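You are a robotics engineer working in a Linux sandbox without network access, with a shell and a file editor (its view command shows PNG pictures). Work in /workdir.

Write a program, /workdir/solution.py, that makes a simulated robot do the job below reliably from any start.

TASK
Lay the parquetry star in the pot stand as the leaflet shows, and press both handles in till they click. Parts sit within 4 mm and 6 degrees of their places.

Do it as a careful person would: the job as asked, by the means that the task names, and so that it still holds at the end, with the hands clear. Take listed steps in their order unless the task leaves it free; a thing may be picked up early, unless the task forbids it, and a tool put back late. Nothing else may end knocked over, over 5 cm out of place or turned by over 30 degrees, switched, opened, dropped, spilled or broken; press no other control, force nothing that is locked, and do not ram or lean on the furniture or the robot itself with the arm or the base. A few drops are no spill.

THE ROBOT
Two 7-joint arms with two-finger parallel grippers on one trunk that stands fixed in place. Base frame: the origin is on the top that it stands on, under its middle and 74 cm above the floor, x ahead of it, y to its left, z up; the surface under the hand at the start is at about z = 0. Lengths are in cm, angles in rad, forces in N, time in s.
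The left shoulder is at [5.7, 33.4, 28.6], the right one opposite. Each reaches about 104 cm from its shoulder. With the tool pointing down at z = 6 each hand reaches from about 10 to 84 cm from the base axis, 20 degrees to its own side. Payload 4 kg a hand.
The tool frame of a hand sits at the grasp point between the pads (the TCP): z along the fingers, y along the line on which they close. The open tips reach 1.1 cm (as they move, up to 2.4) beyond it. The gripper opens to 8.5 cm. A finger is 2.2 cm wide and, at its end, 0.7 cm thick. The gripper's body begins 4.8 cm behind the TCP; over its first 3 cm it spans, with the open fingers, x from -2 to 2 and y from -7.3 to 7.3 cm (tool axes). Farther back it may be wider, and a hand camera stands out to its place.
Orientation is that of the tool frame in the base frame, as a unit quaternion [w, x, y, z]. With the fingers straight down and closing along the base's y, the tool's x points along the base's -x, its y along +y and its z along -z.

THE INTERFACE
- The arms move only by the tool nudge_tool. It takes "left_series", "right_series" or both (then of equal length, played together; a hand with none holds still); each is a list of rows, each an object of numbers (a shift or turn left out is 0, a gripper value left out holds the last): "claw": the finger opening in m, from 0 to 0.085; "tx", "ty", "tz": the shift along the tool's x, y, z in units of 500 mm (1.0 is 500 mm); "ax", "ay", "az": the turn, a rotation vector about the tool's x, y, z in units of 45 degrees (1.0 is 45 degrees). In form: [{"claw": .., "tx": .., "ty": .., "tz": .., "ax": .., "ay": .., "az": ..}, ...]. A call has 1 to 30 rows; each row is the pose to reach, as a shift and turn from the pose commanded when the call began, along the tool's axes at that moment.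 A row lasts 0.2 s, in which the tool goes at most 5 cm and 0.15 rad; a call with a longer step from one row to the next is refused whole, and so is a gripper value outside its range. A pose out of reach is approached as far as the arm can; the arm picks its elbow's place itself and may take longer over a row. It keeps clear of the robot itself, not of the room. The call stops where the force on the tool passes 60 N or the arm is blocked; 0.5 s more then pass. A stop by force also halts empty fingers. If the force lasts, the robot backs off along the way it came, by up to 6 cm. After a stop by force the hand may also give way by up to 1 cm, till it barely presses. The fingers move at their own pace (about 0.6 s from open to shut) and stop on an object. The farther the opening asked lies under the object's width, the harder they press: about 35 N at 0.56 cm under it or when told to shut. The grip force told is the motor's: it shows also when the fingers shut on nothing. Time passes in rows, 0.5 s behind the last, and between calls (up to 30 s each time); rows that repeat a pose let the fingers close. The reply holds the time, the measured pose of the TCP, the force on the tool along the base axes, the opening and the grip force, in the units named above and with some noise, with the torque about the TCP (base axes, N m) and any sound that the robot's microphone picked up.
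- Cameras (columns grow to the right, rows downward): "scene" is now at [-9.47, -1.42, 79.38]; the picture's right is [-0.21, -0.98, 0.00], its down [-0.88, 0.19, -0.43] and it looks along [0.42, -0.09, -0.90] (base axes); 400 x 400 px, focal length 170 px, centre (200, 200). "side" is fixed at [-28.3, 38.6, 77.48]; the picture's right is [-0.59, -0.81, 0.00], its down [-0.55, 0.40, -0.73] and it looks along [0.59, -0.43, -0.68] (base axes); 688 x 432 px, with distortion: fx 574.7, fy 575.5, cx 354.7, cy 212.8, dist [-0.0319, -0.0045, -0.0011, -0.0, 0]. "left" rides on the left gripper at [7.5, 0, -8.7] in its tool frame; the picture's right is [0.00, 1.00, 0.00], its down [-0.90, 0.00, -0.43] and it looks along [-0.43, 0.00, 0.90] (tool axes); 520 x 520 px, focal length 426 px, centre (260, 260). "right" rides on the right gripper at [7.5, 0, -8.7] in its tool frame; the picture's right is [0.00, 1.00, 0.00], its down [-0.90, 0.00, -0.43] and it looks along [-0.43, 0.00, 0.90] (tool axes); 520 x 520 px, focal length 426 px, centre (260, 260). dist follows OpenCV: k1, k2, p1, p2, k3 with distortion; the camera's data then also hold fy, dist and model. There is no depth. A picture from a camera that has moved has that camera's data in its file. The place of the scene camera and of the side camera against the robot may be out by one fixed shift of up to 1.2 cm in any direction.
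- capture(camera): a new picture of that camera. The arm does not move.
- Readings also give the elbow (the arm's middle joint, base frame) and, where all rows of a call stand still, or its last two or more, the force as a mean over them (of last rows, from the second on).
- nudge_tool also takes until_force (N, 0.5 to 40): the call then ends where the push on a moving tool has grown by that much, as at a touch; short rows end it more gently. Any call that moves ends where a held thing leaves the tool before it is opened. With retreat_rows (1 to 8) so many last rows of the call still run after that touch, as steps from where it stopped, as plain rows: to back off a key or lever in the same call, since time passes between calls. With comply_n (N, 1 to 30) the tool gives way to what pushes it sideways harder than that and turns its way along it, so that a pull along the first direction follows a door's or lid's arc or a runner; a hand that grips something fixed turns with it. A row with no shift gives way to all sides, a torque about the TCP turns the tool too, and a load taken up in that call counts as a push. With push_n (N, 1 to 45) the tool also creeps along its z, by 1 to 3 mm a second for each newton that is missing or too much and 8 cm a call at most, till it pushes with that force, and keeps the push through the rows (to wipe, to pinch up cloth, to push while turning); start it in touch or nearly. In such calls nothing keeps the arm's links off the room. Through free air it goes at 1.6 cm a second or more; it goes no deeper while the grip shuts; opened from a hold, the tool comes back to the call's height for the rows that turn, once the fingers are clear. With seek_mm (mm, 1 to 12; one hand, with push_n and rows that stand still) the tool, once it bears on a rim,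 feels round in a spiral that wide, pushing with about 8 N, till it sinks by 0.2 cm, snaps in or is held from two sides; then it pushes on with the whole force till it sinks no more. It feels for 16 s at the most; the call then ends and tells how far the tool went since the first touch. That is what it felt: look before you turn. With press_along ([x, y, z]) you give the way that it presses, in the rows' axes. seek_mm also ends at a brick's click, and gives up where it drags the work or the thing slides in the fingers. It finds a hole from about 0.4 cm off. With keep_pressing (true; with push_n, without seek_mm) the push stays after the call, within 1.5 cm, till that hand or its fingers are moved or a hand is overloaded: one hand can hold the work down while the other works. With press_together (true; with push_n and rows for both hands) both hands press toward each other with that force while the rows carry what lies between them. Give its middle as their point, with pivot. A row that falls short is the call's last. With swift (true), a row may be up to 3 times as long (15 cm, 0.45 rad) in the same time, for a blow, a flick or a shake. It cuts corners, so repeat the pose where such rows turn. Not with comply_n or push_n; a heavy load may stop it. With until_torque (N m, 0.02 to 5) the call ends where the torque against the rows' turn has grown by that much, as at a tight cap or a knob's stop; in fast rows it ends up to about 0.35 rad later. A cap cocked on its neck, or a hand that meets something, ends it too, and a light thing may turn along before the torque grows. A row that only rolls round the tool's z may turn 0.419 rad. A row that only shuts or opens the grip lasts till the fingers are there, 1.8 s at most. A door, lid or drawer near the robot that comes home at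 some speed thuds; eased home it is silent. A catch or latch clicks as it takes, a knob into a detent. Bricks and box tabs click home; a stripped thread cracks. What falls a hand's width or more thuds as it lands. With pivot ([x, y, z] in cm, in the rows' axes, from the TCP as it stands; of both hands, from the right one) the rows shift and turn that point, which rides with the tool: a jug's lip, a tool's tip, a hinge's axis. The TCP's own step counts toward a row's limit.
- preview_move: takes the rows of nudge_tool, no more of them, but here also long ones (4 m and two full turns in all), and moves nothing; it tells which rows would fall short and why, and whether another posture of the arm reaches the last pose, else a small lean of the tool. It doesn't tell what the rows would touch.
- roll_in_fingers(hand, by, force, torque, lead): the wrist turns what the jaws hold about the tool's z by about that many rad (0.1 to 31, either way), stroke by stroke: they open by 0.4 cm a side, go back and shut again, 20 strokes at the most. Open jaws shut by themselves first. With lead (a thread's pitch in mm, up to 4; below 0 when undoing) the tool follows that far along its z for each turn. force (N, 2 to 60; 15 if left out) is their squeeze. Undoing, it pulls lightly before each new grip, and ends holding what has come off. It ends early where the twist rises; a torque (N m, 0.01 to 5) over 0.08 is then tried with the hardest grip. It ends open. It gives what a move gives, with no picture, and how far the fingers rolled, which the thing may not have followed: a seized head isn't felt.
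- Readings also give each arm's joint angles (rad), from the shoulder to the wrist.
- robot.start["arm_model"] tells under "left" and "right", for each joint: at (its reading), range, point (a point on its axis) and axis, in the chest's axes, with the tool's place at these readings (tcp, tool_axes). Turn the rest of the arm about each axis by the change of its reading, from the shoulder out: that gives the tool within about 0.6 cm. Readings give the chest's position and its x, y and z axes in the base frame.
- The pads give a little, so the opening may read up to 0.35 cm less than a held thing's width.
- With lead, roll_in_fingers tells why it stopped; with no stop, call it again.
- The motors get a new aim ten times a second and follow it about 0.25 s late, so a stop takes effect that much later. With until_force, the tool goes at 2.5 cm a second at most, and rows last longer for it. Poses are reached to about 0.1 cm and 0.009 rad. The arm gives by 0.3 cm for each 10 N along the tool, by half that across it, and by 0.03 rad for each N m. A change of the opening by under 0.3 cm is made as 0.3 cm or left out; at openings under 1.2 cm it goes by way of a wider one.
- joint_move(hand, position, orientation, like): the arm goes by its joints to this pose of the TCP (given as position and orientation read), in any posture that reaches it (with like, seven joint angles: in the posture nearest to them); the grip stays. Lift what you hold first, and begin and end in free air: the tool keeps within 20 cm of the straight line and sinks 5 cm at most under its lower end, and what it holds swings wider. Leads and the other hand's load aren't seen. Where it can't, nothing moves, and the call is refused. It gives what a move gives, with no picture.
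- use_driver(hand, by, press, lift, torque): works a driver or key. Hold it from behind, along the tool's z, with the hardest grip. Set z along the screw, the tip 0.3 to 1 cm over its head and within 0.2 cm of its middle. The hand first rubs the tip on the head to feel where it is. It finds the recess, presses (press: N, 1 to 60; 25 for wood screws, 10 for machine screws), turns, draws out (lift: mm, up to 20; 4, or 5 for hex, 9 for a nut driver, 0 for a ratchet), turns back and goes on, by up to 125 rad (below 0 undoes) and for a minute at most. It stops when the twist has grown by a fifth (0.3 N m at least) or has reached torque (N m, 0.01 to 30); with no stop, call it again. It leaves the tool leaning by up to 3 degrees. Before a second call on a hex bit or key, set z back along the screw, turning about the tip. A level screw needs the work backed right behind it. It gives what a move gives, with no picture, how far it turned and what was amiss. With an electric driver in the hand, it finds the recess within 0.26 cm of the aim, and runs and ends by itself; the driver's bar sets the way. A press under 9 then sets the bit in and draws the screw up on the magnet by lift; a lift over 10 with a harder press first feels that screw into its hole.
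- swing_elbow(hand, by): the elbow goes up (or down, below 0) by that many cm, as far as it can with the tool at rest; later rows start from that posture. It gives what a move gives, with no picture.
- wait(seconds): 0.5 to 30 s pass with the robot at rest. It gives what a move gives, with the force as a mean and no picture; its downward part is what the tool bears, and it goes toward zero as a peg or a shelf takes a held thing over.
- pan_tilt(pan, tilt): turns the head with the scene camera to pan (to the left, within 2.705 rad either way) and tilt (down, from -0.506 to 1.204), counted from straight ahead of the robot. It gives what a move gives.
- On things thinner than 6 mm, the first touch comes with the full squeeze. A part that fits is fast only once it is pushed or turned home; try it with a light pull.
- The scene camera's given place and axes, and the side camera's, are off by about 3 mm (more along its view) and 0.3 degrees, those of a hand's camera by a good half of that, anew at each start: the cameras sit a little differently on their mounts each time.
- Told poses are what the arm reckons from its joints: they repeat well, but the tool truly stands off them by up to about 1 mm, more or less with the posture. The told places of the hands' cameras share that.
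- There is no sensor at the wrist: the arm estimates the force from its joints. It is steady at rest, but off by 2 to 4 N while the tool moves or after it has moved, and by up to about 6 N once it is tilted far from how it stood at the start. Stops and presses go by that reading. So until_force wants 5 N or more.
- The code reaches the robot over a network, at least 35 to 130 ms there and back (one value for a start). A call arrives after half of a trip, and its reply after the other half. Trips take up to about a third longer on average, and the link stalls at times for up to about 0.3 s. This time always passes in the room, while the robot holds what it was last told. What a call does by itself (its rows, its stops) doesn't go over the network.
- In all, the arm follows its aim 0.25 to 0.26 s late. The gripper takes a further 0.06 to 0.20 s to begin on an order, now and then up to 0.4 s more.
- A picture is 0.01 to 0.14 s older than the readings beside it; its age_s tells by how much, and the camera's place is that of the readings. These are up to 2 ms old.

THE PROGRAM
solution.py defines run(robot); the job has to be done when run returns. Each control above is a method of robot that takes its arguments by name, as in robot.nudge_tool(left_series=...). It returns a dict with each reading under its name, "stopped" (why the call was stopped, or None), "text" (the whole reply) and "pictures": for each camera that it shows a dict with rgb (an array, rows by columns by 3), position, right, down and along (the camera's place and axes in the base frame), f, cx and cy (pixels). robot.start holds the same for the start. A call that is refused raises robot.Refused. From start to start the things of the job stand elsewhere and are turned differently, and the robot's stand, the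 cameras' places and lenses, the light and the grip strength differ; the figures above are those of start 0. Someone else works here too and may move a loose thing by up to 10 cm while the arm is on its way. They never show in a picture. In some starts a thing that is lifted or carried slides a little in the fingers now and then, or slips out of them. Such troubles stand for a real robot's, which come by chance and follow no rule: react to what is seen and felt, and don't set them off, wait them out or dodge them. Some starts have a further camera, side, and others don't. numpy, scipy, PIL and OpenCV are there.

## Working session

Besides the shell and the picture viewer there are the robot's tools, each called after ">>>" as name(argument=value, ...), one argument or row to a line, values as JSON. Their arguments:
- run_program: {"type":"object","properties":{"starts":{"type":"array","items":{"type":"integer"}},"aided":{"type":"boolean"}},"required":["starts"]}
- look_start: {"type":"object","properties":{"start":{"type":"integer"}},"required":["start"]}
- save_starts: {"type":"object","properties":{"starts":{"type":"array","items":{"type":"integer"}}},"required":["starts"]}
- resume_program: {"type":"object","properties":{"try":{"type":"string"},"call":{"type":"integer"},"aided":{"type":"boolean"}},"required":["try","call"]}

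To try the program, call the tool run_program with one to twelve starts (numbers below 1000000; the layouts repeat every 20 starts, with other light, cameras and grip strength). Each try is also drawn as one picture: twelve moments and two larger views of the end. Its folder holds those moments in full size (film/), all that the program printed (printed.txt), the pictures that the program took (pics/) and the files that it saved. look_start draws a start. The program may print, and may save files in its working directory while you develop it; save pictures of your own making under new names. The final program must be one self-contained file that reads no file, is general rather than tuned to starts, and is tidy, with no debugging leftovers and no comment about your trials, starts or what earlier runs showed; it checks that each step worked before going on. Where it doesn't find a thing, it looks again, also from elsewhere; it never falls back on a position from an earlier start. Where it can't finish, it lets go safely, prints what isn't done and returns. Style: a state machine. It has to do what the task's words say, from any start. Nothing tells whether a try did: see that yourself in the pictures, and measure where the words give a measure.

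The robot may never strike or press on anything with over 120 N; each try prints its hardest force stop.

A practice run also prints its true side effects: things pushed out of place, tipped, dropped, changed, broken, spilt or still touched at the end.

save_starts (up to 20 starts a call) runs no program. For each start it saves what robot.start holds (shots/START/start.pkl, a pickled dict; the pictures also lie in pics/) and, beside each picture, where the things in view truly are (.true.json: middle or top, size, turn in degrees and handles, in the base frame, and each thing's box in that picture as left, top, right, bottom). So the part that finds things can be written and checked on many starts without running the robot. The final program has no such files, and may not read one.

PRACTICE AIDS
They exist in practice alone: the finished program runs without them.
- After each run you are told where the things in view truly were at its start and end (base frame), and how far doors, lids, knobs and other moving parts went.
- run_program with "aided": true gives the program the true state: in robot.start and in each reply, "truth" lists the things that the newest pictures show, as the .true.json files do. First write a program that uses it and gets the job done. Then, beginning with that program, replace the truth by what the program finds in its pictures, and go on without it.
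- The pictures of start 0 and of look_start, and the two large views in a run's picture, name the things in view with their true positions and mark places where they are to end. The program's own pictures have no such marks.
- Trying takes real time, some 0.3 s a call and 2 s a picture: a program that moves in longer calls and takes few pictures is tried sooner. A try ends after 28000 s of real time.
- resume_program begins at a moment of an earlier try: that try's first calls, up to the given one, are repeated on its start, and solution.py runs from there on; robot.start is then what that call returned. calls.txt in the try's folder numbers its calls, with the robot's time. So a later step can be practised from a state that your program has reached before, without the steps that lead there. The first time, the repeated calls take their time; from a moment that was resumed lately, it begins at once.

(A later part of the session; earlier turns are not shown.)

```bash
cd /workdir && sed -n 1,520p src/job.py
```

```text
# ---------------------------------------------------------------- the job

class Job:
    """A state machine: each state is a method that returns the next state."""

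    STEP_LIMIT, SURVEY_LIMIT, BUMP_LIMIT, TRY_LIMIT = 420, 7, 3, 6

    def __init__(self, robot):
        self.robot = robot
        self.arms = [Arm(robot, side) for side in ("left", "right")]
        self.scene = Scene(self.arms)
        self.planner = Planner(self.scene, self.arms)
        self.task = self.thing = self.place = None
        self.holding = self.inspected = self.way_is_free = self.stand_is_lost = False
        self.surveys = self.bumps = 0

    def run(self):
        state = self.retract
        for _ in range(self.STEP_LIMIT):
            if state == self.finish or self.bumps >= self.BUMP_LIMIT:
                break
            try:
                state = state()
            except (self.robot.Refused, ValueError, cv2.error):
                state = self.put_aside if self.holding else self.survey
        self.finish()

    # ------------------------------------------------------------ moving about

    def park(self, arm):
        """Moves the hand out to its own side, and tells whether it is there."""
        side = np.sign(arm.shoulder[1])
        pose = hand_down(arm.shoulder * [1, 1, 0] + 28 * heading(side * rad(72)) + 32 * UP, side * rad(30))
        if np.linalg.norm(arm.pose.p - pose.p) > 3:
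            self.travel(arm, pose, claw=OPEN, lowest=32)
        return np.linalg.norm(arm.pose.p - pose.p) < 6

    def travel(self, arm, goal, claw=None, lowest=0.0, via=()):
        """Goes to the goal over everything that is in the way, as low as that allows; by the corners if it can."""
        if arm is self.planner.busy and not self.way_is_free:
            return False
        if lowest > arm.aim.p[2] and flat_distance(arm.aim.p, arm.shoulder * [1, -1, 1]) < 25:
            self.come_out(arm)
        points = hand_points(max(arm.width, claw or 0))
        if self.holding and arm is self.task.arm:
            points = np.vstack([points, self.task.hold(self.task.thing.points())])
        if abs(arm.joints[2]) > 0.6:
            arm.raise_elbow()
        for corners in (via, ()) if via else [()]:
            way = self.lowest_way(arm, arm.way(arm.aim, arm.joints, goal, corners), points, lowest)
            if way:
                return self.unhindered(arm, arm.follow(way, claw=claw) or arm.catch_up(goal))
        if self.holding and arm is self.task.arm and not self.task.swings:
            return False
        return self.unhindered(arm, self.swing(arm, goal, points, claw, lowest))

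    def lowest_way(self, arm, way, points, lowest):
        """The way raised just clear of everything, or None where the arm could not follow that."""
        start, goal = way[0], way[-1]
        for height in np.arange(max(lowest, min(start.p[2], goal.p[2])), 42, 1.0):
            raised = [arm.lifted(pose, height) for pose in way]
            if self.clear(raised, points, 0.9):
                whole = [arm.lifted(start, min(height, 14)), *raised, arm.lifted(goal, min(height, 14)), goal]
                return whole if arm.keeps_wrist(raised, arm.joints) and arm.can_follow(whole) else None
        return None

    def come_out(self, arm):
        """Brings a hand from beside the other arm to the middle of the table, where it has room to rise."""
        p = np.array([32.0, 0.0, 14.0])
        self.travel(arm, hand_down(p, arm.aim.yaw + arm.bearing(p) - arm.bearing(arm.aim.p)))

    def unhindered(self, arm, arrived):
        """Passes on whether a move arrived, and counts those that something in the way has stopped."""
        self.bumps += bool(not arrived and arm.stopped and "left the tool" not in arm.stopped)
        return arrived

    def swing(self, arm, goal, points, claw, lowest):
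        """Goes to the goal by the joints, higher up, where a straight way would lock the wrist."""
        final = arm.posture(goal)
        for height in np.arange(max(lowest, 16), 42, 5.0):
            start, end = arm.lifted(arm.aim, height), arm.lifted(goal, height)
            rise, descent = [arm.lifted(arm.aim, 14), start], [arm.lifted(goal, 14), goal]
            if final is None or arm.strain(end) == np.inf or not arm.can_follow(rise):
                continue
            if arm.follow(rise, claw=claw):
                joints = arm.posture(end, np.sign(final[5]))
                way = [arm.tool_at(q) for q in np.linspace(arm.joints, joints, 25)]
                if max(map(arm.overreach, way)) < 1.5 and self.clear(way, points, 2.9) and arm.swing_to(end, joints):
                    return arm.can_follow(descent) and arm.follow(descent)
            if arm.stopped:
                break
        return False

    def clear(self, way, points, margin):
        """Whether the way passes over all that is known or may stand in a holder, and over the stand's height."""
        if self.scene.stand is None:
            return min(pose.p[2] for pose in way) >= 28
        swept = np.vstack([pose(points) for pose in way])
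        room = self.scene.room(full_holders=not (self.holding and self.task.thing.is_handle))
        return swept[:, 2].min() > 3.1 + margin and room.gap(swept) > margin

    def take_over(self, arm):
        """Gets the other arm out of this one's way."""
        self.planner.busy = arm
        self.way_is_free = all(self.park(other) for other in self.arms if other is not arm)

    def overview(self, arm, p, height, count=2):
        """Views of the point from above, with the hand turned another way for each; it leans only where it must."""
        views, room, yaw = [], self.scene.room(), arm.aim.yaw
        across = np.cross(heading(arm.bearing(p)), UP)
        for lean, z, turned in itertools.product(rad([0, 22, -22]), (height, height + 8),
                                                 rad([0, 40, -40, 80, -80, 120, -120, 160, -160])):
            pose = Pose(p * [1, 1, 0], turn(lean * across) @ hand_down(p, yaw + turned).R).backed(z)
            if (len(views) < count and all(abs(wrap(pose.yaw - view.tool.yaw)) > rad(70) for view in views)
                    and arm.strain(pose) < 1.2 and room.gap(pose(hand_points(OPEN))) > 1
                    and self.travel(arm, pose, claw=None if self.holding else OPEN)):
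                views.append(arm.look())
        return views

    def effort(self, arm, pose):
        return arm.strain(pose) + 0.4 * (arm is not self.planner.busy)

    def take_best(self, poses):
        """The arm and the pose, of those given, that go together best; the other arm makes way."""
        arm, pose = min(itertools.product(self.arms, poses), key=lambda pair: self.effort(*pair))
        self.take_over(arm)
        return arm, pose

    def look_over(self, p, height):
        """Views of the point from three sides, by the arm that reaches there best or else by the other."""
        poses = [hand_down(p * [1, 1, 0] + 14 * UP, yaw) for yaw in rad([0, 60, -60])]
        for arm in sorted(self.arms, key=lambda arm: min(self.effort(arm, pose) for pose in poses)):
            self.take_over(arm)
            views = self.overview(arm, p, height, count=3)
            if views:
                return views
        return []

    # ------------------------------------------------------------ states

    def retract(self):
        """Draws both hands in, level, so that the arms can rise without meeting the shelf."""
        for arm in self.arms:
            p = np.minimum(arm.aim.p, [34, np.inf, np.inf])
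            arm.move(Pose(p, rot_z(arm.bearing(p) - arm.bearing(arm.aim.p)) @ arm.aim.R))
        return self.survey

    def survey(self):
        """Sweeps both hand cameras over the table and finds everything on it."""
        scene = self.scene
        if self.surveys == self.SURVEY_LIMIT:
            return self.finish
        shift = np.array([(0, 0, 0), (4, 8, -2), (-3, -5, -3), (5, 3, 0)][self.surveys % 4])
        self.surveys += 1
        self.planner.refused.clear()
        views = []
        for arm, stations in zip(self.arms, ((52, 36, 20, 4), (-58, -42, -26, -10))):
            self.take_over(arm)
            own = [arm.look() for y in stations
                   if self.travel(arm, hand_down(shift + (37, y, 33), 0.0, rad(-15)), claw=OPEN, lowest=33)]
            if arm.tint is None:
                mount, match = camera_mount(own) if len(own) > 2 else (None, 0)
                if match < 0.6:
                    return self.survey
                arm.mount, arm.tint = mount, board_tint(own)
                own = [view.corrected(arm.mount, arm.tint) for view in own]
            views += own
        scene.board = find_board(views) or scene.board
        scene.leaflet = (scene.board and find_leaflet(views, scene.board)) or scene.leaflet
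        stand = scene.leaflet and find_stand(views, scene.stand.yaw if scene.stand else 0.0)
        if not stand:
            return self.survey
        scene.stand, self.stand_is_lost = stand.pose, False
        scene.scan(views)
        return self.inspect if any(scene.over_stand(thing) for thing in scene.loose) else self.choose

    def choose(self):
        """Finishes off the parts already laid; then picks the next part, or a way to get at it."""
        scene = self.scene
        if self.stand_is_lost:
            return self.survey
        for place in scene.places:
            if place.filled and not (place.true and place.home) and place.tries < self.TRY_LIMIT:
                self.place = place
                return self.press if place.kind == "handle" else self.slide if place.home else self.feel
        places = scene.open_places()
        if not places or (places[0].kind == "handle" and len(places) == 2 and not self.inspected):
            return self.finish if self.inspected else self.inspect
        self.task = self.planner.next_task()
        if self.task:
            return self.approach
        if scene.half_laid():
            thing, self.place = scene.half_laid()
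            self.place.seen = thing.pose
            scene.loose.remove(thing)
            return self.nudge
        self.thing = min(self.planner.wanted(), key=lambda thing: thing.failures, default=None)
        if self.thing is None:
            return self.survey
        self.thing.fail(0.5)
        return self.shove if self.thing.seen_closely else self.search

    def approach(self):
        """Looks at the part closely from two sides, since it may have been moved."""
        task, scene = self.task, self.scene
        arm, thing, grasp = task.arm, task.thing, task.grasp()
        self.thing = thing
        self.take_over(arm)
        room = scene.room()
        ways = thing.pose.R[:, 1] * [1, 1, 0], heading(arm.bearing(grasp.p))
        aside = [grasp.backed(9).moved(2 * UP + 6 * s * way) for way in ways for s in (1, -1)]
        first = min(aside, key=lambda pose: arm.strain(pose) + 9 * (room.gap(pose(hand_points(OPEN))) < 1.5)
                    + 0.5 * aside.index(pose))
        if not self.travel(arm, first, claw=OPEN):
            return self.refuse
        views = [arm.look()]
        if not self.travel(arm, grasp.backed(5), claw=max(task.grip.opening, 6.0)):
            return self.refuse
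        views.append(arm.look())
        scene.scan(views)
        if thing not in scene.loose:
            thing.fail(1.0, arm)
            return self.search
        usable = (self.planner.graspable(thing, task.grip, scene.room(without=thing))
                  and arm.strain(task.grasp()) < np.inf)
        shift = np.linalg.norm(task.grasp().p - grasp.p) + 5 * np.linalg.norm(rotvec(task.grasp().R @ grasp.R.T))
        if usable and shift < 3.5:
            return self.pick
        thing.fail(0.2)
        return self.choose

    def refuse(self):
        """Notes a grip that the arm could not get to, or could not get away with."""
        self.planner.refused.add((self.task.arm, self.task.thing, self.task.grip))
        self.task.thing.fail(0.3, self.task.arm)
        return self.choose

    def search(self):
        """Looks around where a part was last, after it has been moved, has slipped or can't be taken."""
        scene, p = self.scene, self.thing.pose.p
        views = self.look_over(p, 19.0)
        if not views:
            return self.survey
        scene.refit_stand(views)
        scene.scan(views)
        for thing in scene.loose:
            thing.seen_closely = flat_distance(thing.pose.p, p) < 6
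        return self.inspect if flat_distance(p, scene.stand.p) < 15 else self.choose

    def shove(self):
        """Pushes a part that no grip fits into the open, or else takes a neighbour away."""
        shove = self.planner.shove(self.thing)
        if shove is None and not self.thing.is_handle and rad(5) < self.thing.pose.tilt < rad(45):
            return self.drag
        if shove is None or self.thing.failures % 3 >= 2:
            self.task = self.planner.make_room(self.thing)
            if self.task or shove is None:
                return self.approach if self.task else self.survey
        arm = shove.arm
        self.take_over(arm)
        if not self.travel(arm, shove.start.moved(3.5 * UP), claw=0):
            self.planner.refused.add((arm, self.thing, "shove"))
            return self.choose
        arm.grip(0)
        if arm.move(shove.start, until_force=7, step=1.0):
            arm.move(shove.end, until_force=10, step=0.5)
            arm.move(arm.aim.moved(0.5 * unit(shove.start.p - shove.end.p)))
        arm.move(arm.aim.moved(4 * UP))
        return self.search

    def drag(self):
        """Draws a leaning tile that is hemmed in up its slope, with the finger tips pressing on its top."""
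        pose = self.thing.pose
        arm, touch = self.reach_over(pose.p + 0.7 * np.tan(pose.tilt) * UP)
        if touch is not None:
            arm.move(touch.moved(-0.8 * UP), until_force=6, step=0.2)
            pressed = arm.aim.moved(-0.2 * UP)
            arm.follow([pressed, pressed, pressed.moved(-2.5 * unit(pose.R[:, 2] * [1, 1, 0]))], step=0.2)
            arm.move(arm.aim.moved(3 * UP), step=1.0)
        return self.search

    def inspect(self):
        """Looks over the whole stand: what lies in each place, and whether anything lies astray."""
        scene = self.scene
        views = self.look_over(scene.stand.p, 15.0)
        if len(views) < 2 or not scene.refit_stand(views):
            return self.survey
        for place in scene.places:
            if place.kind != "handle" and not place.perched:
                scene.judge(place, views)
        scene.scan(views)
        scene.adopt_handles()
        self.inspected = True
        return self.choose

    def pick(self):
        """Grips the part, lifts it a little and checks by the opening that it is held."""
        task = self.task
        arm, grip, grasp = task.arm, task.grip, task.grasp()
        task.origin = task.thing.pose
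        if not (arm.keeps_wrist([arm.aim, grasp], arm.joints, 0.0)
                and arm.move(grasp.backed(2.5), claw=grip.opening) and arm.can_follow([grasp])):
            return self.refuse
        if arm.move_exactly(grasp, [0, 0, 2], 0.06, until_force=12):
            arm.grip(grip.width - 0.6)
            self.holding = abs(arm.width - grip.width) < 0.3
            task.hold = task.taken = Pose((arm.pose.inverse() @ task.thing.pose).p * [1, 0, 1], task.hold.R)
        if self.holding and arm.move(arm.aim.moved(2.5 * UP), step=1.0) and self.still_held():
            self.scene.loose.remove(task.thing)
            return self.carry if task.place else self.put_aside
        task.thing.fail(1.0, arm)
        self.let_go(grip.opening)
        return self.search

    def still_held(self):
        arm = self.task.arm
        self.task.thing.pose = arm.pose @ self.task.hold
        return abs(arm.width - self.task.grip.width) < 0.3

    def let_go(self, opening):
        arm = self.task.arm
        arm.grip(opening)
        self.holding = False
        arm.move(arm.aim.backed(4), step=1.5)

    def lost(self):
        """The part has left the fingers."""
        self.still_held()
        self.holding = False
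        self.scene.missing.append(self.task.thing)
        self.task.arm.move(self.task.arm.aim.moved(3 * UP))
        return self.search

    def measure_hold(self, view):
        """Finds how the part sits in the fingers, as it was taken or slid since, and tells whether it is there."""
        task = self.task

        def fit(sigma, reaches):
            guess = view.tool @ task.taken
            if task.thing.is_handle:
                return fit_handle(guess, [view], sigma, view.tool.R, reaches)
            return fit_model(guess, [view], tile_edges, sigma, view.tool.R, reaches)

        best = fit((0.1, 0.03, 0.04, 0.008, 0.1 if task.thing.is_handle else 0.012, 0.008), (10, 5, 3))
        slid = fit((0.4, 0.04, 0.3, 0.015, 0.15, 0.01), (30, 12, 5, 3))
        if slid.match > max(0.55, best.match + 0.15):
            best, task.taken = slid, view.tool.inverse() @ slid.pose
        if best.match > 0.55:
            task.hold = view.tool.inverse() @ best.pose
        return self.still_held() and best.match > 0.55

    def carry(self):
        """Brings the held part just above its place; a tile goes round the stand rather than over it."""
        task, scene = self.task, self.scene
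        arm, goal = task.arm, scene.stand @ task.goal
        hover = task.tool_for(goal.moved((2.8 if task.thing.is_handle else 2.6) * UP))
        straight = task.thing.is_handle or scene.over_stand(task.thing)
        arrived = self.travel(arm, hover, via=() if straight else scene.way_round(arm.aim.p, hover.p))
        if not self.still_held():
            return self.lost
        if not arrived:
            self.planner.refused.add((arm, task.place, round(hover.yaw)))
            return self.put_aside
        return self.align

    def align(self):
        """Sees the held part and the stand in one picture."""
        task, scene = self.task, self.scene
        view = task.arm.look()
        if not self.measure_hold(view):
            return self.put_aside if self.still_held() else self.lost
        if not scene.refit_stand([view], task.thing.solids(), slack=0.25 if task.thing.is_handle else 0.08):
            return self.regain_stand
        tool = task.tool_for(scene.stand @ task.goal)
        if np.linalg.norm(rotvec(task.hold.R @ task.grip.tool.R)) > 0.2 or task.arm.strain(tool) == np.inf:
            return self.put_aside
        return self.insert if task.thing.is_handle else self.lay

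    def regain_stand(self):
        """Looks for the stand from higher up, with the part still in the hand."""
        task, scene = self.task, self.scene
        task.thing.fail(0.5, task.arm)
        views = self.overview(task.arm, scene.stand.p, 26.0)
        if not self.still_held():
            return self.lost
        self.stand_is_lost = not scene.relocate_stand(views)
        return self.put_aside if self.stand_is_lost or task.thing.failures % 1.5 >= 1 else self.carry

    def put_aside(self):
        """Sets the held part down on a free spot, or else back where it was; by a swing where nothing else does."""
        task, scene = self.task, self.scene
        arm = task.arm
        if task.place:
            task.thing.fail(0.5, task.arm)
        for goal in itertools.chain([] if task.place else [task.goal], self.planner.resting_poses(task), [task.origin]):
            hover = task.tool_for(goal.moved(2.5 * UP))
            arrived = arm.is_near(hover) or self.travel(arm, hover)
            if not self.still_held():
                return self.lost
            if arrived:
                self.measure_hold(arm.look())
                arm.move(task.tool_for(goal.moved(0.1 * UP)), until_force=7)
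                self.still_held()
                self.let_go(min(OPEN, task.grip.width + 1.0))
                scene.loose.append(task.thing)
                return self.refuse if goal is task.origin else self.choose
        if task.swings:
            return self.finish
        task.swings = True
        return self.put_aside

    def lay(self):
        """Lowers the tile a little outside its place, slides it in till it is clear of the rim and lets it go."""
        task, scene = self.task, self.scene
        arm, opening = task.arm, TILE_WIDTH + 0.7
        outward = unit(scene.stand.R @ task.goal.p * [1, 1, 0]) * (task.thing.kind != "cream")
        over_rim = (STAND_DEPTH + 0.15) * UP
        if not arm.move(task.tool_for((scene.stand @ task.goal).moved(over_rim + 0.9 * outward)), until_force=8):
            return self.withdraw
        view = arm.look()
        if not self.measure_hold(view):
            return self.withdraw
        scene.refit_stand([view], task.thing.solids(), slack=0.05)
        goal, room = scene.stand @ Pose(task.goal.p * [0.988, 0.988, 1], task.goal.R), scene.room()
        fingers = np.vstack([hand_points(TILE_WIDTH), hand_points(opening)])
        drop = next((z for z in np.arange(0.08, 1.1, 0.02)
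                     if room.gap(task.tool_for(goal.moved(z * UP))(fingers)) > 0.14), None)
        if drop is None:
            return self.withdraw
        level = max(drop, over_rim[2]) * UP
        if not (arm.follow([task.tool_for(goal.moved(level + d * outward)) for d in (0.9, 0)], step=0.3)
                and arm.move_exactly(task.tool_for(goal.moved(drop * UP)), task.hold.p, step=0.3)):
            return self.withdraw
        if not self.still_held():
            return self.lost
        self.let_go(opening)
        self.place, task.place.tries = task.place, 0
        return self.check

    def withdraw(self):
        """Lifts the part off its place to align it anew; every third time it is put aside for a new grip."""
        task = self.task
        task.arm.move(task.arm.aim.moved(2.5 * UP), step=1.0)
        if not self.still_held():
            return self.lost
        task.thing.fail(0.5, task.arm)
        return self.align if task.thing.failures % 1.5 < 1 else self.put_aside

    def check(self):
        """Looks from two sides whether the tile has dropped into its place."""
        scene, place = self.scene, self.place
        p = (scene.stand @ place.pose).p
        views = self.overview(self.planner.busy, p, 11.0)
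        self.inspected = False
        place.filled, place.home, place.perched = True, False, False
        if len(views) < 2 or not scene.refit_stand(views):
            return self.inspect
        scene.judge(place, views)
        return self.choose if place.filled else self.inspect

    def reach_over(self, p):
        """Brings shut fingers just above the point, and gives the arm and the tool's pose that touches it."""
        yaws = self.planner.busy.aim.yaw + rad([0, 60, -60, 180])
        arm, touch = self.take_best([hand_down(p + finger_reach(0) * UP, yaw) for yaw in yaws])
        if not self.travel(arm, touch.moved(1.5 * UP), claw=0):
            return arm, None
        arm.grip(0)
        return arm, touch

    def slide(self):
        """Draws a tile that lies off its place there, with the finger tips pressing lightly on its top."""
        place = self.place
        place.tries += 1
        goal = self.scene.stand @ place.pose
        arm, touch = self.reach_over(np.append(place.seen.p[:2], STAND_TOP + place.pose.p[2]))
        if touch is None:
            return self.choose
        arm.move(touch.moved(-0.2 * UP), step=0.3, hold=2)
        shift, turned = (goal.p - place.seen.p) * [1, 1, 0], wrap(goal.yaw - place.seen.yaw, np.pi)
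        arm.move(Pose(touch.p - 0.2 * UP + shift, rot_z(turned) @ touch.R), step=0.1, hold=1)
        arm.move(arm.aim.moved(2 * UP), step=1.0)
        return self.check

    def feel(self):
        """Presses lightly on the tile's outer part, which seats it and tells whether it is down."""
        place = self.place
        p = self.scene.stand(place.pose.p + (0.6 if place.kind == "red" else 1.2) * unit(place.pose.p * [1, 1, 0]))
        arm, touch = self.reach_over(np.append(p[:2], STAND_TOP + place.pose.p[2]))
        if touch is None:
            place.tries += 1
            return self.choose
        arm.move(touch.moved(-0.2 * UP), step=0.3, hold=2)
        place.home = arm.pose.p[2] - touch.p[2] < 0.2
        arm.move(touch.moved(2 * UP), step=1.0)
        if place.home or not place.tries:
            return self.choose if place.home else self.nudge
        place.filled, place.perched = False, True
        return self.inspect

    def nudge(self):
        """Pushes a tile that rests on the rim or on a neighbour into its place, from behind."""
        scene, place = self.scene, self.place
        place.tries += 1
        goal = scene.stand @ place.pose
        shift = (goal.p - place.seen.p) * [1, 1, 0]
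        way = unit(shift * (np.linalg.norm(shift) > 0.45) + 0.2 * unit((scene.stand.p - goal.p) * [1, 1, 0]))
        yaw = np.arctan2(way[1], way[0])
        along, across, _ = ((goal(TILE_POINTS) - goal.p) @ rot_z(yaw)).T
        p = goal.p + (along[np.abs(across) < 0.8].min() - 1.1 + 0.06 * place.tries) * way + (finger_reach(0) + 0.2) * UP
        arm, end = self.take_best([hand_down(p, yaw + turned) for turned in (0, np.pi)])
        start = end.moved(-(1.0 + np.linalg.norm(shift)) * way)
        if self.travel(arm, start.moved(3 * UP), claw=0) and arm.move(start, until_force=7, step=1.0):
            arm.move(end, until_force=10, step=0.15)
            arm.move(arm.aim.moved(-way), step=0.5)
        arm.move(arm.aim.moved(3 * UP))
        return self.check

    def insert(self):
```

```bash
cd /workdir && sed -n 520,600p src/job.py && cat src/plan.py
```

```text
    def insert(self):
        """Feeds the handle's pegs into the holes of a tab."""
        task, scene = self.task, self.scene
        arm, pegs = task.arm, [0, 0, -PEG_END]
        arm.heard = ""
        seat, free = scene.stand @ task.goal, PEG_END - COLLAR
        for offset in [np.zeros(3), *ring(polygon(0.2 if task.thing.failures % 1 else 0.13, 5), 0.0)[:, 0]]:
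            above = seat.moved(offset + (free + 0.25) * UP)
            if offset.any() and not (arm.move(task.tool_for(above), step=0.5) and self.measure_hold(arm.look())):
                return self.withdraw
            if not arm.move_exactly(task.tool_for(above), task.hold(pegs), step=0.5):
                return self.withdraw
            tool = task.tool_for(seat.moved(offset))
            arm.move(tool.moved(0.1 * UP), until_force=6, step=0.15)
            if not self.still_held():
                return self.lost
            if task.thing.pose.p[2] - seat.p[2] < 0.5:
                break
        else:
            return self.withdraw
        self.let_go(OPEN)
        task.place.filled = task.place.true = True
        task.place.home, task.place.tries = arm.heard_click(), 0
        return self.choose

    def press(self):
        """Presses on the middle of a handle's bar with shut fingers, ever harder till it clicks."""
        scene, place = self.scene, self.place
        place.tries += 1
        self.inspected = False
        seat = scene.stand @ place.pose
        arm, above = self.take_best([seat @ hand_down(9 * UP, yaw) for yaw in (0, np.pi)])
        if not self.travel(arm, above, claw=OPEN):
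            return self.choose
        view = arm.look()
        scene.refit_stand([view], slack=0.1)
        seat = scene.stand @ place.pose
        fit = fit_handle(seat, [view], (0.1, 0.1, 0.15, 0.03, 0.03, 0.02))
        seen = fit.match > 0.55 and np.linalg.norm(fit.pose.p - seat.p) < 0.6
        if not (seen or place.seen):
            place.filled = False
            return self.inspect
        touch = Pose((fit.pose if seen else place.seen).p + (finger_reach(0) + BAR_WIDTH / 2) * UP, above.R)
        arm.heard = ""
        arm.move(touch.moved(1.5 * UP), claw=0, hold=4)
        rest = arm.force[2]
        arm.move(touch.moved(-0.5 * UP), until_force=6, step=0.2)
        pushed = arm.aim
        for _ in range(14):
            place.home = arm.heard_click()
            if place.home or abs(arm.force[2] - rest) > 50 or touch.p[2] - arm.pose.p[2] > 0.8:
                break
            arm.aim, pushed = pushed, pushed.moved(-0.2 * UP)
            arm.move(pushed, hold=1)
        arm.move(touch.moved(4 * UP), step=1.0)
        place.seen = None
        return self.choose

    def finish(self):
        """Sets down whatever is still held, parks both arms and tells what is not done."""
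        if self.holding:
            self.task.arm.move(self.task.arm.aim.moved(-self.task.arm.aim.p[2] * UP), until_force=7)
            self.let_go(OPEN)
        for arm in self.arms:
            self.park(arm)
        places = self.scene.places
        missing = [f"{sum(p.kind == kind and not p.filled for p in places)} {kind} not in place"
                   for kind in ORDER if any(p.kind == kind and not p.filled for p in places)]
        missing += ["a handle did not click" if p.kind == "handle" else f"a {p.kind} tile does not lie true"
                    for p in places if p.filled and not (p.true and p.home)]
        print("Not done: " + "; ".join(missing) if missing else "The star is laid and both handles have clicked.")


def run(robot):
    Job(robot).run()


# ---------------------------------------------------------------- choosing grips and places

class Grip:
    """A way to hold a part: the tool's pose in the part's frame, and the finger openings."""

    def __init__(self, tool, width, opening, cost=0.0, fits=True):
        self.tool, self.width, self.opening, self.cost = tool, width, opening, cost
        self.fits = fits


def tile_grips():
    """By the top of two opposite sides, so that the finger tips stay above the tiles already laid;
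    or deeper, aslant or by two corners, only to move a tile that is hard to reach."""
    def deep(yaw, pitch, width, cost):
        tool = hand_down((abs(np.sin(rad(pitch))) - 0.95) * UP, rad(yaw), rad(pitch)).backed(finger_reach(width))
        return Grip(tool, width, width + 1.1, cost, fits=False)

    grips, reach = [], finger_reach(TILE_WIDTH)
    for yaw in (30, -30, 150, -150):
        for slide, depth, opening, cost in ((0, 0.5, 4.7, 0), (0, 0.5, 4.1, 0.5), (0, 0.35, 4.3, 1.5),
                                            (0.7, 0.5, 4.1, 2), (-0.7, 0.5, 4.1, 2)):
            tool = hand_down(slide * heading(rad(yaw)) + (reach - depth) * UP, rad(yaw))
            grips.append(Grip(tool, TILE_WIDTH, opening, cost))
        grips += [deep(yaw, pitch, TILE_WIDTH, 0) for pitch in (-30, -18, 18, 30)]
    return grips + [deep(yaw, pitch, width, 2) for yaw, width in ((0, 4.0), (180, 4.0), (90, 6.65), (-90, 6.65))
                    for pitch in (0, -20, 20)]


def handle_grips():
    """By the bar's ends, which leaves the pegs in view to be fitted; or in other ways, only to move it."""
    grips = []
    for side in (0, np.pi):
        for slant in (52, 61, 70):
            R = hand_down([0, 0, 0], side, -rad(slant)).R
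            tool = Pose(-R @ [0.5, 0, finger_reach(BAR_LENGTH) - 0.22], R)
            grips.append(Grip(tool, BAR_LENGTH, 8.3, abs(slant - 61) / 60))
        for slant, offset in itertools.product(rad([0, 35, 80, 95, 110, 125, 140]), (0.5, -0.5)):
            R = hand_down([0, 0, 0], side, -slant).R
            tool = Pose(-R @ [offset, 0, finger_reach(BAR_LENGTH) - 0.25], R)
            grips.append(Grip(tool, BAR_LENGTH, 8.2, 1.6, fits=False))
        for slant, pitch, (depth, opening) in itertools.product(
                rad([0, 50, -50, 70, -70, 90, -90, 110, -110, 130, -130]), rad([0, -22, 22]), ((0.4, 2.8), (0.2, 2.2))):
            R = rot_y(slant) @ hand_down([0, 0, 0], side + np.pi / 2, pitch).R
            tool = Pose(-R[:, 2] * (finger_reach(BAR_WIDTH) - depth + 0.7 * abs(pitch)), R)
            grips.append(Grip(tool, BAR_WIDTH, opening, 2 - 4 * depth + 2 * abs(pitch), fits=False))
    return grips


TILE_GRIPS, HANDLE_GRIPS = tile_grips(), handle_grips()


class Task:
    """One part's trip: the arm, the grip, and its place in the stand or a spot to put it down."""

    def __init__(self, cost, arm, thing, grip, place=None, goal=None):
        self.cost, self.arm, self.thing, self.grip, self.place, self.goal = cost, arm, thing, grip, place, goal
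        self.hold = self.taken = grip.tool.inverse()
        self.origin, self.swings = thing.pose, False

    def grasp(self):
        return self.thing.pose @ self.grip.tool

    def tool_for(self, pose):
        """The tool's pose that puts the held part at this pose."""
        return pose @ self.hold.inverse()


class Shove:
    """A push with shut fingers, from one tool pose to another, that moves a part into the open."""

    def __init__(self, cost, arm, thing, start, end):
        self.cost, self.arm, self.thing, self.start, self.end = cost, arm, thing, start, end


class Planner:
    FAILURE_LIMIT = 9

    def __init__(self, scene, arms):
        self.scene, self.arms = scene, arms
        self.refused = set()
        self.busy, self.may_swing = None, False

    def strain(self, arm, tool):
        return max(arm.strain(tool), arm.strain(tool.moved(5 * UP)))

    def carries(self, task, tool):
        """Whether the part can be carried to this tool pose; a swing is high, and the last resort."""
        return self.may_swing or task.swings or task.arm.carries_low(task.grasp(), tool)

    def graspable(self, thing, grip, room):
        """Whether the hand has room to come in and shut."""
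        tool = thing.pose @ grip.tool
        way_in = [tool.backed(d)(hand_points(grip.opening + 0.3)) for d in (0, 1, 3, 6)]
        return room.gap(tool(hand_points(grip.width)), 0.1) > 0 and room.gap(np.vstack(way_in), 0.1) > 0.06

    def grasps(self, thing, room, to_fit=False):
        """The tasks, without a goal yet, by which the part can be taken up; the best first."""
        tasks = []
        for grip in HANDLE_GRIPS if thing.is_handle else TILE_GRIPS:
            tool = thing.pose @ grip.tool
            lean = np.pi - tool.tilt
            if lean < rad(75 if thing.is_handle and grip.fits else 42) and (grip.fits or not to_fit):
                cost = grip.cost + (0 if grip.fits else 2 * lean)
                tasks += [Task(cost + self.strain(arm, tool) + (arm is thing.failed_arm), arm, thing, grip)
                          for arm in self.arms if (arm, thing, grip) not in self.refused]
        return (task for task in sorted(tasks, key=lambda task: task.cost)
                if task.cost < np.inf and self.graspable(thing, task.grip, room))

    def fittings(self, task, places, room):
        """The ways in which the task's grip can bring its part to one of the places."""
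        ways = []
        for place in places if task.grip.fits else ():
            for pose in (place.pose, place.pose @ HALF_TURN):
                goal = self.scene.stand @ pose
                tool = task.tool_for(goal.moved((0 if task.thing.is_handle else 0.8) * UP))
                strain = self.strain(task.arm, tool)
                if (strain < np.inf and (task.arm, place, round(tool.yaw)) not in self.refused
                        and room.gap(tool(hand_points(task.grip.opening)), 0.2) > 0.1 and self.carries(task, tool)):
                    cost = task.cost + strain + 0.15 * abs(self.scene.sweep(task.thing.pose.p, goal.p)[1])
                    ways.append(Task(cost, task.arm, task.thing, task.grip, place, pose))
        return ways

    def direct(self, things, places):
        """The best task that brings one of the parts to one of the places; places with few ways go first."""
        ways = []
        for thing in things:
            room = self.scene.room(without=thing)
            for task in self.grasps(thing, room, to_fit=True):
                if any(way.thing is thing and way.arm is task.arm and way.cost < task.cost - 0.3 for way in ways):
                    continue
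                task.cost += (3 * thing.failures + 0.01 * flat_distance(thing.pose.p, self.scene.stand.p)
                              + 0.4 * (task.arm is not self.busy))
                ways += self.fittings(task, places, room)
        arms = {place: len({way.arm for way in ways if way.place is place}) for place in places}
        return min(ways, key=lambda way: way.cost + 1.5 * arms[way.place], default=None)

    def spots(self, near, room):
        """Free, level spots on the board or the table, the nearest first."""
        points = lattice((14, 46), (-48, 48), (0, 0), 2) + [0, self.scene.board.p[1], 0]
        patch = ring(np.vstack([polygon(4.7, 12), polygon(2.6, 6), polygon(0.5, 3)]), 0.0)[:, 0]
        tried = []
        for p in sorted(points, key=lambda p: flat_distance(p, near)):
            if any(flat_distance(p, other) < 3.5 for other in tried):
                continue
            levels = self.scene.level(p + patch)
            if np.ptp(levels) == 0 and levels[0] <= BOARD_TOP and room.gap(p + patch + (levels[0] + 0.8) * UP) > 0.7:
                tried.append(p)
                yield p + levels[0] * UP

    def rests(self, task, p, room):
        """The poses in which the task's part can be put down on the spot, each with its cost."""
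        for yaw in rad(np.arange(0, 360, 45)):
            if task.thing.is_handle:
                poses = [Pose(p + 0.65 * UP, rot_z(yaw) @ rot_y(side * np.pi / 2)) for side in (-1, 1)]
                goal = min(poses, key=lambda pose: task.tool_for(pose).R[2, 2])
            else:
                goal = Pose(p + TILE_THICKNESS * UP, rot_z(yaw))
            tool = task.tool_for(goal.moved(0.2 * UP))
            cost = self.strain(task.arm, tool)
            if (cost < 1.5 and room.gap(tool(hand_points(task.grip.width + 0.8)), 0.1) > 0.05
                    and self.carries(task, tool)):
                yield cost, goal

    def resting_poses(self, task):
        """The easiest pose on each of the nearest free spots."""
        room = self.scene.room(without=task.thing)
        for p in itertools.islice(self.spots(task.thing.pose.p, room), 0, 20, 4):
            yield from (goal for _, goal in sorted(self.rests(task, p, room), key=lambda pair: pair[0])[:1])

    def set_aside(self, task, places):
        """The task with a free spot for its goal, from which the part can then be brought to one of the places."""
        thing, room, ways = task.thing, self.scene.room(without=task.thing), []
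        for count, p in enumerate(itertools.islice(self.spots(thing.pose.p, room), 30)):
            for cost, goal in self.rests(task, p, room):
                onward = [way.cost for first in self.grasps(Thing(thing.kind, goal), room, to_fit=True)
                          for way in self.fittings(first, places, room)] if places else []
                if onward or not places:
                    ways.append((cost + min(onward, default=0) + 0.1 * count, goal))
            if ways and min(cost for cost, _ in ways) < 0.6 + 0.3 * count:
                break
        if not ways:
            return None
        return Task(task.cost, task.arm, thing, task.grip, goal=min(ways, key=lambda way: way[0])[1])

    def detour(self, things, places):
        """A task that moves one of the parts to where it can be taken better."""
        for thing in sorted(things, key=lambda thing: thing.failures):
            for task in itertools.islice(self.grasps(thing, self.scene.room(without=thing)), 5):
                aside = self.set_aside(task, places)
                if aside:
                    return aside
        return None

    def shove(self, thing):
        """The push that leaves the part most in the open, or None."""
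        scene, room, fingers = self.scene, self.scene.room(without=thing), hand_points(0.0)
        points, middle = thing.pose(thing.points()), thing.pose(thing.middle)
        body = thing.pose(thing.middle + 0.85 * thing.body) + 0.15 * UP
        around = ring(polygon(4.8, 16), 0.0)[:, 0] + (points[:, 2].min() + 0.5) * UP
        shoves = []
        for yaw, length, arm, (turned, half) in itertools.product(
                rad(np.arange(0, 360, 15)), (1.5, 3.0), self.arms, ((np.pi / 2, 0.7), (0, 1.1))):
            way = heading(yaw)
            along, across, _ = ((points - middle) @ rot_z(yaw)).T
            front = np.abs(across) < 1.2
            if not front.any() or room.gap(np.vstack([body + t * length * way for t in (0.3, 0.6, 1)]), 0.1) < 0:
                continue
            for z in np.arange(max(points[front, 2].max() - 1.0, 0.25), points[front, 2].max() - 0.3, 0.15):
                behind = along[front & (points[:, 2] > z)].min() - half
                p = middle * [1, 1, 0] + behind * way + (z + finger_reach(0)) * UP
                touch = min((hand_down(p, yaw + turned + side) for side in (0, np.pi)), key=arm.strain)
                start, end = touch.moved(-0.7 * way), touch.moved(length * way)
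                stroke = np.vstack([pose(fingers) for pose in (start, touch, touch.moved(length / 2 * way), end)])
                if room.gap(stroke, 0.2) > 0.15:
                    target = (middle + length * way) * [1, 1, 0]
                    crowded = np.mean([room.gap((target + spot)[None], 0.1) < 0 for spot in around])
                    cost = (4 * crowded + 2 * scene.level(target) / STAND_TOP - 3 * abs(way @ thing.pose.R[:, 2])
                            + 0.3 * max(arm.strain(start), arm.strain(end)) + half
                            + 0.02 * flat_distance(target, scene.board.p)
                            + 0.4 * max(0.0, scene.leaflet.inverse()(target)[0] + 7))
                    shoves.append(Shove(cost + 2 * ((arm, thing, "shove") in self.refused), arm, thing, start, end))
                    break
        return min((shove for shove in shoves if shove.cost < np.inf), key=lambda shove: shove.cost, default=None)

    def wanted(self):
        """The loose parts to deal with now: any that lie on the stand, else those of the step that is due."""
        scene = self.scene
        things = [thing for thing in scene.loose if thing.failures < self.FAILURE_LIMIT]
        return ([thing for thing in things if scene.over_stand(thing)]
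                or [thing for thing in things if thing.kind == scene.open_places()[0].kind])

    def next_task(self):
        things, places = self.wanted(), self.scene.open_places()
        astray = any(self.scene.over_stand(thing) for thing in things)
        fitting = not astray or (len(things) == 1 and things[0].kind == places[0].kind)
        for self.may_swing in (False, True):
            task = (fitting and self.direct(things, places)) or self.detour(things, [] if astray else places)
            if task:
                task.swings = self.may_swing
                break
        self.may_swing = False
        return task

    def make_room(self, thing):
        """A task that takes one of the part's neighbours away."""
        return self.detour([other for other in self.scene.loose
                            if other is not thing and flat_distance(thing.pose.p, other.pose.p) < 7], [])
```

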